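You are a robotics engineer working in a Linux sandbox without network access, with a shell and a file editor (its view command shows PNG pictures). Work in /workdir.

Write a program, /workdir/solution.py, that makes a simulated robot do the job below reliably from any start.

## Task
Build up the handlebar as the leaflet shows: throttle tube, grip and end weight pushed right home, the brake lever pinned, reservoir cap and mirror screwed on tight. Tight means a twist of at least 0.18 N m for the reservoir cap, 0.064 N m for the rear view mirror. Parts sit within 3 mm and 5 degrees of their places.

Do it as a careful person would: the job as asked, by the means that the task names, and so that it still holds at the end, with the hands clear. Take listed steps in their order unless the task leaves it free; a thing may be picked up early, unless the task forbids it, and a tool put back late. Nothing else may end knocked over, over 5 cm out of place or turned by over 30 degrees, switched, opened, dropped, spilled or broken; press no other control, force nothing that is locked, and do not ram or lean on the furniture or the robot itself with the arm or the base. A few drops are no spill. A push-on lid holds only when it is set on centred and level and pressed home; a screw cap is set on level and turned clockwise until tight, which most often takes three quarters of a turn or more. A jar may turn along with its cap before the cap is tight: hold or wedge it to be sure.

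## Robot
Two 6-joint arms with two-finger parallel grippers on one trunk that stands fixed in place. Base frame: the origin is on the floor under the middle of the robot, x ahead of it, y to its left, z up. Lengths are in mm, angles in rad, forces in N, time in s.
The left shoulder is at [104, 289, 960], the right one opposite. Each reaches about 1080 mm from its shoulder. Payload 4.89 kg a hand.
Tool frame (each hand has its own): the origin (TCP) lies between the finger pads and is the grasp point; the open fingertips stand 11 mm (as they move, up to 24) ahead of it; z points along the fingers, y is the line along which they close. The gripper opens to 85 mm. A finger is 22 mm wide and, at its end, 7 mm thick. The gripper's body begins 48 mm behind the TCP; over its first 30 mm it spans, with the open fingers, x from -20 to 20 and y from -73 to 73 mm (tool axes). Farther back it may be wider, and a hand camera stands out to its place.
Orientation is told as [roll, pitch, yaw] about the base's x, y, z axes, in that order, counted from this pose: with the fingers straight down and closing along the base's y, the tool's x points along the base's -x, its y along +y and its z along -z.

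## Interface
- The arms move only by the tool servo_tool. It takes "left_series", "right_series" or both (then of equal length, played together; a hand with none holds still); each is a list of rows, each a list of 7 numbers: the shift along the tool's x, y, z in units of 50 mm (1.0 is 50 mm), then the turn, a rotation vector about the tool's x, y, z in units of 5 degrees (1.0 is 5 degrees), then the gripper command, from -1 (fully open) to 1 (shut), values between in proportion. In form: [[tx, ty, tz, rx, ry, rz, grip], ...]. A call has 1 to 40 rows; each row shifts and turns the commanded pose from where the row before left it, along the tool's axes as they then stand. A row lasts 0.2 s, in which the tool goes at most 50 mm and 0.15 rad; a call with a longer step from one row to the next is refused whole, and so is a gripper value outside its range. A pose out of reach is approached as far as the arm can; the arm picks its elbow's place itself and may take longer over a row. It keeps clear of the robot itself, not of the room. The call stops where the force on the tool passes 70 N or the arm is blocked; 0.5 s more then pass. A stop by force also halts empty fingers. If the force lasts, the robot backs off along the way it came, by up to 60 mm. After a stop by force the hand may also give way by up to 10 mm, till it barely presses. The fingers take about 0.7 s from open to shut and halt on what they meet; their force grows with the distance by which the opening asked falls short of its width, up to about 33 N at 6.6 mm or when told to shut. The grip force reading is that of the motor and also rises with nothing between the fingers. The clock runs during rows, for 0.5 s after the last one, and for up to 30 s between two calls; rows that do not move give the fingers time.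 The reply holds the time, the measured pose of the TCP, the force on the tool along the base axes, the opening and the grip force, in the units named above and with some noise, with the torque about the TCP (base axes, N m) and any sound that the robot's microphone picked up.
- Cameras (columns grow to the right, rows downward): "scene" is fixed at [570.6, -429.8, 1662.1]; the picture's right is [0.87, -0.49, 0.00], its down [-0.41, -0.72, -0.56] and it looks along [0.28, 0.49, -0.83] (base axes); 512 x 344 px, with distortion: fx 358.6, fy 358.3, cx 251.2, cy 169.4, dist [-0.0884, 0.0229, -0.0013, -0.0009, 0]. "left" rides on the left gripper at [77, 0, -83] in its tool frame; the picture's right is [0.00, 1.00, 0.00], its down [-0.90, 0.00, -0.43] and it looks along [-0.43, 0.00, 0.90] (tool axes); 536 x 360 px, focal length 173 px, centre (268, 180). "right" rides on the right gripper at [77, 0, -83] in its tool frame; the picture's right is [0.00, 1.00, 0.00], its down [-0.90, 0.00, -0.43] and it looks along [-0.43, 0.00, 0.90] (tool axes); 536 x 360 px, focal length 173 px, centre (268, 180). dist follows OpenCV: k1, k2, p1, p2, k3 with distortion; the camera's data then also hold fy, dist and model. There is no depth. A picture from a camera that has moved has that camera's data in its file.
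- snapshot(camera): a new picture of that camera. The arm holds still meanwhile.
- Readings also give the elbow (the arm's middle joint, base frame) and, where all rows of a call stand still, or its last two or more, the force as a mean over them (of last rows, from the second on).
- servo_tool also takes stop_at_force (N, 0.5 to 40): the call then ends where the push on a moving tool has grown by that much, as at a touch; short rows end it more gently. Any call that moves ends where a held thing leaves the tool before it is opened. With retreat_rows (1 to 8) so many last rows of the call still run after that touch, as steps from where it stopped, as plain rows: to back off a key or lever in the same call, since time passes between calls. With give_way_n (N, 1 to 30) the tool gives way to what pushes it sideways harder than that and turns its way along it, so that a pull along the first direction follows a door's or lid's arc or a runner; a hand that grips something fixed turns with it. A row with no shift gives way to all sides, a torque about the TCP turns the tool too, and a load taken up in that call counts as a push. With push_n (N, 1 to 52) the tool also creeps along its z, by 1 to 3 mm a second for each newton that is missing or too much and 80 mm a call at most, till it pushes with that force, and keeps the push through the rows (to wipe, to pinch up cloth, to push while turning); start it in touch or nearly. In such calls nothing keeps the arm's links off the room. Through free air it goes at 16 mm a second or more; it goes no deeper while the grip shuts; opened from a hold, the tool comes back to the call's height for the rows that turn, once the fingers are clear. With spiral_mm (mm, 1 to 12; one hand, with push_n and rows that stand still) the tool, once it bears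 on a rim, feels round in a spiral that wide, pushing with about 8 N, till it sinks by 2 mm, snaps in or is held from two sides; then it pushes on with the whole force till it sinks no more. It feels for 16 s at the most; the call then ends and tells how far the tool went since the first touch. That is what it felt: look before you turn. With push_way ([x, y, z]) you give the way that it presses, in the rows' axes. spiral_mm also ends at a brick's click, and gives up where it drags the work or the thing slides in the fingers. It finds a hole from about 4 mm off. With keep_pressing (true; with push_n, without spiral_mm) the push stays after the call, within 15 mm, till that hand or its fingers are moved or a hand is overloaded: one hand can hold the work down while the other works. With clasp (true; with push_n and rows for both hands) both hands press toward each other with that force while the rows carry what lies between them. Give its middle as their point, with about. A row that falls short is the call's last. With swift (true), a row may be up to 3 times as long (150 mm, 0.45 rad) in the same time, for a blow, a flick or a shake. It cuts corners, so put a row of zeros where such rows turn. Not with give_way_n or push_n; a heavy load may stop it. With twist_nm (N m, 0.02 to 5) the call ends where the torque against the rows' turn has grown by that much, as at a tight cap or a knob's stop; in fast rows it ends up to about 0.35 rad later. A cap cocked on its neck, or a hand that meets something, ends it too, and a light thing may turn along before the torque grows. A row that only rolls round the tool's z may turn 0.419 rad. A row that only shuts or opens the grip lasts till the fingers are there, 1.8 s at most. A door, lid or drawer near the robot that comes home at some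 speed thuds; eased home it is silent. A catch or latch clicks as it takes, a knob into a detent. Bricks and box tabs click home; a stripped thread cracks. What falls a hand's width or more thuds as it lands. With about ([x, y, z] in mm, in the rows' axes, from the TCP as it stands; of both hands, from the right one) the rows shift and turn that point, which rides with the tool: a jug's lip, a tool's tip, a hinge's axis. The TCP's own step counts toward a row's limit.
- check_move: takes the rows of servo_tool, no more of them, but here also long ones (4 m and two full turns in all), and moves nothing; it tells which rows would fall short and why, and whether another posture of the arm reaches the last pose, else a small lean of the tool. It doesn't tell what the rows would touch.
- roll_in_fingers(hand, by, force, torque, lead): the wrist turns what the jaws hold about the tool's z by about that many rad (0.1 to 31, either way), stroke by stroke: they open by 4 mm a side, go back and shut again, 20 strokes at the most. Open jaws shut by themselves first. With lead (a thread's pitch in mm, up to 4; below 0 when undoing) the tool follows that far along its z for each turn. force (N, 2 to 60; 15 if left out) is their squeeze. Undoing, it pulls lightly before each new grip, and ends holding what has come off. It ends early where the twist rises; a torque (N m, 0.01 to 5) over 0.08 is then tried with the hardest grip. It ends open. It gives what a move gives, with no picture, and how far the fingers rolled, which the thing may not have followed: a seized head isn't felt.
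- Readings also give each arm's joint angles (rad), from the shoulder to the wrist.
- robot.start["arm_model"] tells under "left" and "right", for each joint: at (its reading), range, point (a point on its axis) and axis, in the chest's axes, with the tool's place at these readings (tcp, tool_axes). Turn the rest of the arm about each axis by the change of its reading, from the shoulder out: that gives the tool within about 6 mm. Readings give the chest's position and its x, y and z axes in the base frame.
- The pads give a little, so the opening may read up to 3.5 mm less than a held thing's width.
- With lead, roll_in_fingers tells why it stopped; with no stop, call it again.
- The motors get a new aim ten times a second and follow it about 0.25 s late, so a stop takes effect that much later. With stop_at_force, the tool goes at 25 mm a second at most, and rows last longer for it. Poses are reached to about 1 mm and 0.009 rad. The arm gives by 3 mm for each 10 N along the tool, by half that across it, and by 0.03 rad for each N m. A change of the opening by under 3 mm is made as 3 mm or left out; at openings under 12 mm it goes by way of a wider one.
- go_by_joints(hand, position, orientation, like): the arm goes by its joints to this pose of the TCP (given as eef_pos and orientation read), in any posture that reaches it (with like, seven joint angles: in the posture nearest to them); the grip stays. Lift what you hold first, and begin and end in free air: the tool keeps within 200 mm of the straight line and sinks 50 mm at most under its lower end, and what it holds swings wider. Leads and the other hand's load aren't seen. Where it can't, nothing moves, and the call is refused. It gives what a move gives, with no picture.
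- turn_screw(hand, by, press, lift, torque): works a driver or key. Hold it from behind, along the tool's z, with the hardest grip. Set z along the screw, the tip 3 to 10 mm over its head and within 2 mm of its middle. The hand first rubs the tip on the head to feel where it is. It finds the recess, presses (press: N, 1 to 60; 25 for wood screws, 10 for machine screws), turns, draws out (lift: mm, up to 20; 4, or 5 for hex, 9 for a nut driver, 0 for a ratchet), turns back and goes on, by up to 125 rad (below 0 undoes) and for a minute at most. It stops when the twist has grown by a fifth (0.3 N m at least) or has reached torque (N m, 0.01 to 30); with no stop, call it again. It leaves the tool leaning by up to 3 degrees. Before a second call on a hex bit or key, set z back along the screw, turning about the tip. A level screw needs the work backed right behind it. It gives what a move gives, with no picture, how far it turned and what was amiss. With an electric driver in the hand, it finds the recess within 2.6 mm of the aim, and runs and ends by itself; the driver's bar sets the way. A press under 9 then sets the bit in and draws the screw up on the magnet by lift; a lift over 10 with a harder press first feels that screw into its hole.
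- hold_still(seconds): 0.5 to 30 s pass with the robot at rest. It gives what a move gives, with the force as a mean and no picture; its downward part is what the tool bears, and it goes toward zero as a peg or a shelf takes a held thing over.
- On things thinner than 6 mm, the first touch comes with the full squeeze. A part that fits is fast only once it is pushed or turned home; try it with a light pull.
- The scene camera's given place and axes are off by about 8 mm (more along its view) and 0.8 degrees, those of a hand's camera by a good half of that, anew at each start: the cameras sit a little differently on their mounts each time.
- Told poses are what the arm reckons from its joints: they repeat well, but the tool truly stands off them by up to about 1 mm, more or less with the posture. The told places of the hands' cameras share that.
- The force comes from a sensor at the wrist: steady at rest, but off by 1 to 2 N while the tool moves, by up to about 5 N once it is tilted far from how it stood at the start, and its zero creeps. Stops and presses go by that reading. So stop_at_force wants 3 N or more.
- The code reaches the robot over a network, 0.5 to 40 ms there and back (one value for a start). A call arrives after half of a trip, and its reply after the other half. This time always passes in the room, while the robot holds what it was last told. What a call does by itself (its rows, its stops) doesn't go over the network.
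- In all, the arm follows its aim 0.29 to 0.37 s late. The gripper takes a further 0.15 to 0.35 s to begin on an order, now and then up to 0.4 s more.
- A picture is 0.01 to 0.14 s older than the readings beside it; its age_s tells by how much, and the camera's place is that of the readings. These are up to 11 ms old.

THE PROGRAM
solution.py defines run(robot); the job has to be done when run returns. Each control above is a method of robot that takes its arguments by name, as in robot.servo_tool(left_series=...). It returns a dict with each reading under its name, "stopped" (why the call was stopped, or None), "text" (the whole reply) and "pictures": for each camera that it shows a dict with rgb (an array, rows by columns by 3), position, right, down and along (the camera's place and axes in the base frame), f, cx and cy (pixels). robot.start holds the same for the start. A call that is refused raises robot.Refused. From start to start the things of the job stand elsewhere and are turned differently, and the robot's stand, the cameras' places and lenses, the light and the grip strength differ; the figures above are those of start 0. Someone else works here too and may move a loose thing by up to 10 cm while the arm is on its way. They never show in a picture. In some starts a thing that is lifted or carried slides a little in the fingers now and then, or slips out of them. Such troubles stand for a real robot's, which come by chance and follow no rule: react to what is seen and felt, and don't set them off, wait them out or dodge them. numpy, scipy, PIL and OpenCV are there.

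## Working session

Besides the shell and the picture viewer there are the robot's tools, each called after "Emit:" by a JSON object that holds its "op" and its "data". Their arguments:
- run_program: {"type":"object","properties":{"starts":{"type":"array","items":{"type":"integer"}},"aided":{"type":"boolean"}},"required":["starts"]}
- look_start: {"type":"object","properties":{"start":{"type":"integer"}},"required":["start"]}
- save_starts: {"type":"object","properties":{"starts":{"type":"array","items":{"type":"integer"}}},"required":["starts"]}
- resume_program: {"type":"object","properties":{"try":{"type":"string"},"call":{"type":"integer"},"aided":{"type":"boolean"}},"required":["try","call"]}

Start 0 reads:
time_s: 0.0
left_eef_pos: [622.1, 467.5, 1072.1]
left_orientation: [-0.002, 0.0, 0.0]
left_contact_force: [0.0, 0.0, 0.0]
left_moment: [0.0, 0.0, 0.0]
left_grip_width: 85.3
left_finger_force: 0.1
left_joint angles: [-0.325, 0.145, 0.0, 1.595, 1.74, 1.569, -0.325]
left_elbow: [121.0, 433.0, 1381.0]
right_eef_pos: [550.5, -105.7, 1101.8]
right_orientation: [0.002, 0.0, -0.002]
right_contact_force: [0.0, 0.0, 0.0]
right_moment: [0.0, 0.0, 0.0]
right_grip_width: 85.3
right_finger_force: 0.0
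right_joint angles: [0.337, 0.18, 0.0, 1.478, 1.66, 1.569, 0.339]
right_elbow: [128.9, -388.0, 1378.2]
chest position: [-0.0, 0.0, 960.1]
chest axes: [[1.0, -0.0004, 0.0], [0.0004, 1.0, 0.0], [0.0, 0.0, 1.0]]
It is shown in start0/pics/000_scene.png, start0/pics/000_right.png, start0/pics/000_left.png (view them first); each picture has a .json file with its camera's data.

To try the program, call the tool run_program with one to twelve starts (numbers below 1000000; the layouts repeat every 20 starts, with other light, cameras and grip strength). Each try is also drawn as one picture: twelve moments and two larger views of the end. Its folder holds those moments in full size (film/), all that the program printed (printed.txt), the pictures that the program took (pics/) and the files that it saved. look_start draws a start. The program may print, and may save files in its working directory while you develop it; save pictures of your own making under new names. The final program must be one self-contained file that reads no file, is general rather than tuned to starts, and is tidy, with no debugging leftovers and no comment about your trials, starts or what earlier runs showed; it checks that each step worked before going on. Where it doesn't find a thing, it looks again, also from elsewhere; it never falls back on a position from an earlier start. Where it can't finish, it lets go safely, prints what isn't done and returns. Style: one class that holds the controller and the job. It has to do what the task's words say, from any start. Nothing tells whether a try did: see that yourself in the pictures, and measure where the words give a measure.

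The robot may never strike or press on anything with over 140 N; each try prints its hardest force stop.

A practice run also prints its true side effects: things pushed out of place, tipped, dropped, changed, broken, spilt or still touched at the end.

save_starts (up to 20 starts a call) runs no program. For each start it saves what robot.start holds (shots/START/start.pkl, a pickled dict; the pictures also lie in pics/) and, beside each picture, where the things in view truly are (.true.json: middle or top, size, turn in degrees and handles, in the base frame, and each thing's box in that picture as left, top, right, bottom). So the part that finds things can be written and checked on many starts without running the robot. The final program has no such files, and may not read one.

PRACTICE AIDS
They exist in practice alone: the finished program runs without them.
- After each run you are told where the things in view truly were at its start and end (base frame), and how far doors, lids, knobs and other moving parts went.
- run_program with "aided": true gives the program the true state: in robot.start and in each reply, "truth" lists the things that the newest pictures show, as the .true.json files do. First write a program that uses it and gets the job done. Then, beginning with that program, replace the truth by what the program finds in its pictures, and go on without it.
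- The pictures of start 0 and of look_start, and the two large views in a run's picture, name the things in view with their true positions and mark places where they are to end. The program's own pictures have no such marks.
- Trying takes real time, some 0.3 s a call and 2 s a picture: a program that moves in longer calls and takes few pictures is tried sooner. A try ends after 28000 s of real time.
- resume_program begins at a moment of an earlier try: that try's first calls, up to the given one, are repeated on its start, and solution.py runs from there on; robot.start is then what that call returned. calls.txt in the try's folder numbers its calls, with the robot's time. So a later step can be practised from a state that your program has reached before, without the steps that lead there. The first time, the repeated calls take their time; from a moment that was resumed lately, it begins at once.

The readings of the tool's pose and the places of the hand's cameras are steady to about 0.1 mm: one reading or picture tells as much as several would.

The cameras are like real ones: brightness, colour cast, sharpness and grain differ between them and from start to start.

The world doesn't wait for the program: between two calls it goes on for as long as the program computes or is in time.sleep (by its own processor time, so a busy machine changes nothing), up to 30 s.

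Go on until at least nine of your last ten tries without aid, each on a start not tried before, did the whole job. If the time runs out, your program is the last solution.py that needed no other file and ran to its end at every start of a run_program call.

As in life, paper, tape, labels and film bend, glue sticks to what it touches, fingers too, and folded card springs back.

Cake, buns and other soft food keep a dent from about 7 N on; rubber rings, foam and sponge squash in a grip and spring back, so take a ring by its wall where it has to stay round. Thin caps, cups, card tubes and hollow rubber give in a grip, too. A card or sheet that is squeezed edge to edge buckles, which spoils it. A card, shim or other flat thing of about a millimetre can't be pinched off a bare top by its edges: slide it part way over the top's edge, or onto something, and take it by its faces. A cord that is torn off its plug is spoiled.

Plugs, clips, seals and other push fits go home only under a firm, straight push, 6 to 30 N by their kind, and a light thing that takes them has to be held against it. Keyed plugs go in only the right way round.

```bash
cd /workdir; ls -laR . | head -50; for f in start0/pics/*.json; do echo $f; cat $f; echo; done; nproc; free -g; python3 -V
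```

```text
.:
total 16
drwxr-xr-x  4 agent agent 4096 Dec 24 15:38 .
drwxr-xr-x 22 root  root  4096 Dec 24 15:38 ..
drwxr-xr-x  2 agent agent 4096 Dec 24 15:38 pics
drwxr-xr-x  3 agent agent 4096 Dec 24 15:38 start0

./pics:
total 8
drwxr-xr-x 2 agent agent 4096 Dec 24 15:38 .
drwxr-xr-x 4 agent agent 4096 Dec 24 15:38 ..

./start0:
total 12
drwxr-xr-x 3 agent agent 4096 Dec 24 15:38 .
drwxr-xr-x 4 agent agent 4096 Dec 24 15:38 ..
drwxr-xr-x 2 agent agent 4096 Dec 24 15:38 pics

./start0/pics:
total 784
drwxr-xr-x 2 agent agent   4096 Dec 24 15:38 .
drwxr-xr-x 3 agent agent   4096 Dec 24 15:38 ..
-rw-r--r-- 1 agent agent    193 Jan  1  1970 000_left.json
-rw-r--r-- 1 agent agent 269640 Jan  1  1970 000_left.png
-rw-r--r-- 1 agent agent    192 Jan  1  1970 000_right.json
-rw-r--r-- 1 agent agent 243896 Jan  1  1970 000_right.png
-rw-r--r-- 1 agent agent    274 Jan  1  1970 000_scene.json
-rw-r--r-- 1 agent agent 262589 Jan  1  1970 000_scene.png
start0/pics/000_left.json
{"position": [545.0, 467.4, 1154.6], "right": [-0.0015, 1.0, 0.0002], "down": [0.9025, 0.0012, 0.4308], "along": [0.4308, 0.0007, -0.9025], "f": 172.8, "cx": 268.0, "cy": 180.0, "age_s": 0.039}
start0/pics/000_right.json
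{"position": [474.3, -105.9, 1184.7], "right": [0.0004, 1.0, 0.0035], "down": [0.9022, -0.002, 0.4312], "along": [0.4312, 0.003, -0.9022], "f": 172.8, "cx": 268.0, "cy": 180.0, "age_s": 0.045}
start0/pics/000_scene.json
{"position": [570.6, -429.8, 1662.1], "right": [0.87, -0.4931, 0.0], "down": [-0.409, -0.7216, -0.5586], "along": [0.2754, 0.4859, -0.8295], "f": 358.6, "cx": 251.2, "cy": 169.4, "fy": 358.3, "dist": [-0.0884, 0.0229, -0.0013, -0.0009, 0], "model": "radial", "age_s": 0.101}
2
               total        used        free      shared  buff/cache   available
Mem:               3           0           3           0           0           3
Swap:              0           0           0
Python 3.13.15
```

View /workdir/start0/pics/000_scene.png

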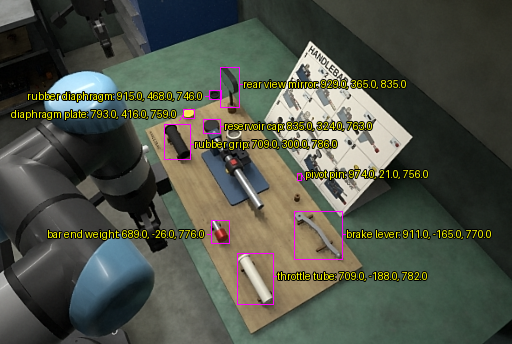

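View /workdir/start0/pics/000_right.png

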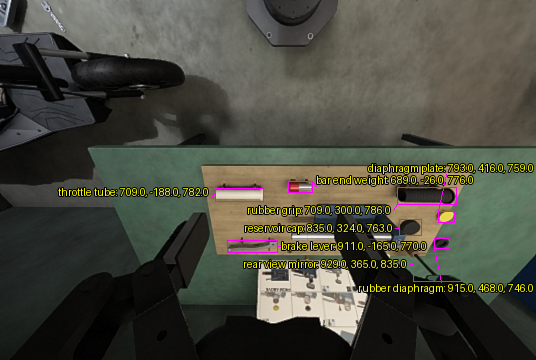

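View /workdir/start0/pics/000_left.png

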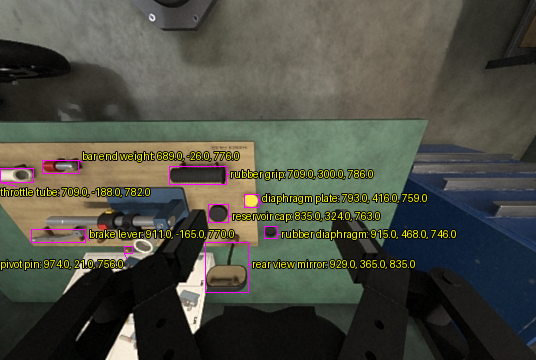

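Emit:
{"op": "save_starts", "data": {"starts": [0,1,2,3,4,5,6,7,8,9,10,11,12,13,14,15,16,17,18,19]}}

```text
shots/0: start.pkl, pics/000_scene.true.json, pics/000_right.true.json, pics/000_left.true.json
shots/1: start.pkl, pics/000_scene.true.json, pics/000_right.true.json, pics/000_left.true.json
shots/2: start.pkl, pics/000_scene.true.json, pics/000_right.true.json, pics/000_left.true.json
shots/3: start.pkl, pics/000_scene.true.json, pics/000_right.true.json, pics/000_left.true.json
shots/4: start.pkl, pics/000_scene.true.json, pics/000_right.true.json, pics/000_left.true.json
shots/5: start.pkl, pics/000_scene.true.json, pics/000_right.true.json, pics/000_left.true.json
shots/6: start.pkl, pics/000_scene.true.json, pics/000_right.true.json, pics/000_left.true.json
shots/7: start.pkl, pics/000_scene.true.json, pics/000_right.true.json, pics/000_left.true.json
shots/8: start.pkl, pics/000_scene.true.json, pics/000_right.true.json, pics/000_left.true.json
shots/9: start.pkl, pics/000_scene.true.json, pics/000_right.true.json, pics/000_left.true.json
shots/10: start.pkl, pics/000_scene.true.json, pics/000_right.true.json, pics/000_left.true.json
shots/11: start.pkl, pics/000_scene.true.json, pics/000_right.true.json, pics/000_left.true.json
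shots/12: start.pkl, pics/000_scene.true.json, pics/000_right.true.json, pics/000_left.true.json
shots/13: start.pkl, pics/000_scene.true.json, pics/000_right.true.json, pics/000_left.true.json
shots/14: start.pkl, pics/000_scene.true.json, pics/000_right.true.json, pics/000_left.true.json
shots/15: start.pkl, pics/000_scene.true.json, pics/000_right.true.json, pics/000_left.true.json
shots/16: start.pkl, pics/000_scene.true.json, pics/000_right.true.json, pics/000_left.true.json
shots/17: start.pkl, pics/000_scene.true.json, pics/000_right.true.json, pics/000_left.true.json
shots/18: start.pkl, pics/000_scene.true.json, pics/000_right.true.json, pics/000_left.true.json
shots/19: start.pkl, pics/000_scene.true.json, pics/000_right.true.json, pics/000_left.true.json
```

Emit:
{"op": "look_start", "data": {"start": 1}}

```text
time_s: 0.0
left_eef_pos: [530.8, 179.5, 1060.6]
left_orientation: [0.001, 0.002, 0.0]
left_contact_force: [0.0, 0.0, 0.0]
left_moment: [0.0, 0.0, 0.0]
left_grip_width: 85.3
left_finger_force: 0.1
left_joint angles: [0.216, 0.066, 0.0, 1.712, 1.778, 1.573, 0.216]
left_elbow: [86.2, 407.0, 1383.9]
right_eef_pos: [572.5, -291.0, 1073.2]
right_orientation: [0.0, 0.0, 0.0]
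right_contact_force: [0.0, 0.0, 0.0]
right_moment: [0.0, 0.0, 0.0]
right_grip_width: 85.3
right_finger_force: 0.0
right_joint angles: [-0.009, 0.059, 0.0, 1.689, 1.749, 1.571, -0.01]
right_elbow: [85.1, -413.0, 1384.2]
chest position: [-0.1, -0.1, 960.1]
chest axes: [[1.0, 0.0, 0.0], [0.0, 1.0, 0.0], [0.0, 0.0, 1.0]]
pictures: runs/002_start1/pics/000_scene.png, runs/002_start1/pics/000_right.png, runs/002_start1/pics/000_left.png
```

```bash
cd /workdir; ls shots/0 shots/0/pics; cat shots/0/pics/000_scene.true.json; echo; cat shots/0/pics/000_left.true.json; echo; python3 -c "
import pickle
d=pickle.load(open('shots/0/start.pkl','rb'))
for k,v in d.items():
    if k=='pictures':
        for c,p in v.items(): print(c,{a:(b.shape if hasattr(b,'shape') and a=='rgb' else b) for a,b in p.items()})
    else: print(k,repr(v))
"; pip list 2>/dev/null
```

```text
shots/0:
pics
start.pkl

shots/0/pics:
000_left.json
000_left.png
000_left.true.json
000_right.json
000_right.png
000_right.true.json
000_scene.json
000_scene.png
000_scene.true.json
{"time_s": 0.0, "things": [{"name": "throttle tube", "centre": [709.0, -188.0, 782.0], "size": [34.0, 34.0, 125.0], "yaw": -39.0, "tilt": 90, "foot_top_z": [765.0, 799.0], "box": [237, 253, 273, 304]}, {"name": "rubber grip", "centre": [709.0, 300.0, 786.0], "size": [44.0, 44.0, 119.0], "yaw": -119.0, "tilt": 90, "foot_top_z": [764.0, 808.0], "box": [164, 124, 190, 159]}, {"name": "bar end weight", "centre": [689.0, -26.0, 776.0], "size": [30.0, 30.0, 60.0], "yaw": -93.0, "tilt": 90, "foot_top_z": [761.0, 791.0], "box": [211, 220, 229, 243]}, {"name": "brake lever", "centre": [911.0, -165.0, 770.0], "size": [162.0, 46.0, 16.0], "yaw": -90.0, "tilt": 0, "foot_top_z": [762.0, 778.0], "box": [294, 211, 342, 259]}, {"name": "pivot pin", "centre":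 [974.0, 21.0, 756.0], "size": [13.0, 13.0, 32.0], "yaw": 57.0, "tilt": 0, "foot_top_z": [740.0, 772.0], "box": [297, 173, 301, 180]}, {"name": "rubber diaphragm", "centre": [915.0, 468.0, 746.0], "size": [40.0, 40.0, 12.0], "yaw": -140.0, "tilt": 0, "foot_top_z": [740.0, 752.0], "box": [209, 90, 221, 99]}, {"name": "diaphragm plate", "centre": [793.0, 416.0, 759.0], "size": [38.0, 38.0, 11.0], "yaw": -26.0, "tilt": 0, "foot_top_z": [754.0, 765.0], "box": [183, 109, 194, 118]}, {"name": "reservoir cap", "centre": [835.0, 324.0, 763.0], "size": [50.0, 50.0, 18.0], "yaw": -99.0, "tilt": 0, "foot_top_z": [754.0, 772.0], "box": [203, 119, 220, 133]}, {"name": "rear view mirror", "centre": [929.0, 365.0, 835.0], "size": [96.0, 16.0, 161.0], "yaw": -90.0, "tilt": 0, "foot_top_z": [755.0, 916.0], "box": [220, 67, 239, 107]}]}
{"time_s": 0.0, "things": [{"name": "throttle tube", "centre": [709.0, -188.0, 782.0], "size": [34.0, 34.0, 125.0], "yaw": -39.0, "tilt": 90, "foot_top_z": [765.0, 799.0], "box": [0, 168, 33, 182]}, {"name": "rubber grip", "centre": [709.0, 300.0, 786.0], "size": [44.0, 44.0, 119.0], "yaw": -119.0, "tilt": 90, "foot_top_z": [764.0, 808.0], "box": [169, 166, 226, 184]}, {"name": "bar end weight", "centre": [689.0, -26.0, 776.0], "size": [30.0, 30.0, 60.0], "yaw": -93.0, "tilt": 90, "foot_top_z": [761.0, 791.0], "box": [42, 160, 78, 173]}, {"name": "brake lever", "centre": [911.0, -165.0, 770.0], "size": [162.0, 46.0, 16.0], "yaw": -90.0, "tilt": 0, "foot_top_z": [762.0, 778.0], "box": [31, 229, 85, 242]}, {"name": "pivot pin", "centre": [974.0, 21.0, 756.0], "size": [13.0, 13.0, 32.0], "yaw": 57.0, "tilt": 0, "foot_top_z": [740.0, 772.0], "box": [124, 246, 132, 253]}, {"name": "rubber diaphragm", "centre": [915.0, 468.0, 746.0], "size": [40.0, 40.0, 12.0],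 "yaw": -140.0, "tilt": 0, "foot_top_z": [740.0, 752.0], "box": [264, 226, 277, 238]}, {"name": "diaphragm plate", "centre": [793.0, 416.0, 759.0], "size": [38.0, 38.0, 11.0], "yaw": -26.0, "tilt": 0, "foot_top_z": [754.0, 765.0], "box": [244, 194, 258, 207]}, {"name": "reservoir cap", "centre": [835.0, 324.0, 763.0], "size": [50.0, 50.0, 18.0], "yaw": -99.0, "tilt": 0, "foot_top_z": [754.0, 772.0], "box": [208, 204, 228, 222]}, {"name": "rear view mirror", "centre": [929.0, 365.0, 835.0], "size": [96.0, 16.0, 161.0], "yaw": -90.0, "tilt": 0, "foot_top_z": [755.0, 916.0], "box": [205, 242, 248, 292]}]}
stopped None
text 'time_s: 0.0\nleft_eef_pos: [622.1, 467.5, 1072.1]\nleft_orientation: [-0.002, 0.0, 0.0]\nleft_contact_force: [0.0, 0.0, 0.0]\nleft_moment: [0.0, 0.0, 0.0]\nleft_grip_width: 85.3\nleft_finger_force: 0.1\nleft_joint angles: [-0.325, 0.145, 0.0, 1.595, 1.74, 1.569, -0.325]\nleft_elbow: [121.0, 433.0, 1381.0]\nright_eef_pos: [550.5, -105.7, 1101.8]\nright_orientation: [0.002, 0.0, -0.002]\nright_contact_force: [0.0, 0.0, 0.0]\nright_moment: [0.0, 0.0, 0.0]\nright_grip_width: 85.3\nright_finger_force: 0.0\nright_joint angles: [0.337, 0.18, 0.0, 1.478, 1.66, 1.569, 0.339]\nright_elbow: [128.9, -388.0, 1378.2]\nchest position: [-0.0, 0.0, 960.1]\nchest axes: [[1.0, -0.0004, 0.0], [0.0004, 1.0, 0.0], [0.0, 0.0, 1.0]]'
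time_s 0.0
left_eef_pos [622.1, 467.5, 1072.1]
left_orientation [-0.002, 0.0, 0.0]
left_contact_force [0.0, 0.0, 0.0]
left_moment [0.0, 0.0, 0.0]
left_grip_width 85.3
left_finger_force 0.1
left_joint angles [-0.325, 0.145, 0.0, 1.595, 1.74, 1.569, -0.325]
left_elbow [121.0, 433.0, 1381.0]
right_eef_pos [550.5, -105.7, 1101.8]
right_orientation [0.002, 0.0, -0.002]
right_contact_force [0.0, 0.0, 0.0]
right_moment [0.0, 0.0, 0.0]
right_grip_width 85.3
right_finger_force 0.0
right_joint angles [0.337, 0.18, 0.0, 1.478, 1.66, 1.569, 0.339]
right_elbow [128.9, -388.0, 1378.2]
chest position [-0.0, 0.0, 960.1]
chest axes [[1.0, -0.0004, 0.0], [0.0004, 1.0, 0.0], [0.0, 0.0, 1.0]]
scene {'position': array([ 570.6, -429.8, 1662.1]), 'right': array([ 0.87  , -0.4931,  0.    ]), 'down': array([-0.409 , -0.7216, -0.5586]), 'along': array([ 0.2754,  0.4859, -0.8295]), 'f': 358.6, 'cx': 251.2, 'cy': 169.4, 'fy': 358.3, 'dist': array([-0.0884,  0.0229, -0.0013, -0.0009,  0.    ]), 'model': 'radial', 'age_s': 0.101, 'rgb': (344, 512, 3)}
right {'position': array([ 474.3, -105.9, 1184.7]), 'right': array([4.0e-04, 1.0e+00, 3.5e-03]), 'down': array([ 0.9022, -0.002 ,  0.4312]), 'along': array([ 0.4312,  0.003 , -0.9022]), 'f': 172.8, 'cx': 268.0, 'cy': 180.0, 'age_s': 0.045, 'rgb': (360, 536, 3)}
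left {'position': array([ 545. ,  467.4, 1154.6]), 'right': array([-1.5e-03,  1.0e+00,  2.0e-04]), 'down': array([0.9025, 0.0012, 0.4308]), 'along': array([ 4.308e-01,  7.000e-04, -9.025e-01]), 'f': 172.8, 'cx': 268.0, 'cy': 180.0, 'age_s': 0.039, 'rgb': (360, 536, 3)}
arm_model {'left': {'at': [-0.3255, 0.14504, 0.0, 1.59575, 1.74027, 1.56957, -0.32463], 'range': [[-2.96706, 2.96706], [-1.65806, 1.95477], [0.0, 0.0], [0.03491, 2.86234], [-1.15192, 4.76475], [-2.96706, 2.96706], [-3.05433, 3.05433]], 'point': [[60.0, 420.0, 0.0], [104.1, 289.2, 0.0], [104.1, 289.2, 0.0], [120.5, 433.0, 420.5], [486.5, 556.5, 354.2], [527.1, 436.2, 354.2], [621.9, 468.0, 254.1]], 'axis': [[0.0, 0.0, -1.0], [-0.3197, 0.9475, 0.0], [0.0, 0.0, 0.0], [-0.3197, 0.9475, 0.0], [0.3197, -0.9475, 0.0], [0.9475, 0.3197, -0.0006], [0.0002, 0.0013, 1.0]], 'slides': [False, False, False, False, False, False, False], 'tcp': [621.8, 467.9, 112.1], 'tool_axes': [[-1.0, -0.0009, 0.0002], [-0.0009, 1.0, -0.0013], [-0.0002, -0.0013, -1.0]]}, 'right': {'at': [0.33685, 0.18029, 0.0, 1.47864, 1.65998, 1.56888, 0.33824], 'range': [[-2.96706, 2.96706], [-1.65806, 1.95477], [0.0, 0.0], [0.03491, 2.86234], [-1.15192, 4.76475], [-2.96706, 2.96706], [-3.05433, 3.05433]], 'point': [[60.0, -420.0, 0.0], [14.4, -289.8, 0.0], [14.4, -289.8, 0.0], [129.6, -388.2, 418.1], [498.1, -259.1, 383.6], [456.1, -139.3, 383.6], [550.6, -106.0, 283.7]], 'axis': [[0.0, 0.0, 1.0], [-0.3306, 0.9438, 0.0], [0.0, 0.0, 0.0], [-0.3306, 0.9438, 0.0], [0.3306, -0.9438, 0.0], [-0.9438, -0.3306, -0.0011], [0.0004, 0.0021, -1.0]], 'slides': [False, False, False, False, False, False, False], 'tcp': [550.6, -105.7, 141.7], 'tool_axes': [[-1.0, 0.0013, -0.0004], [0.0013, 1.0, 0.0021], [0.0004, 0.0021, -1.0]]}}
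```

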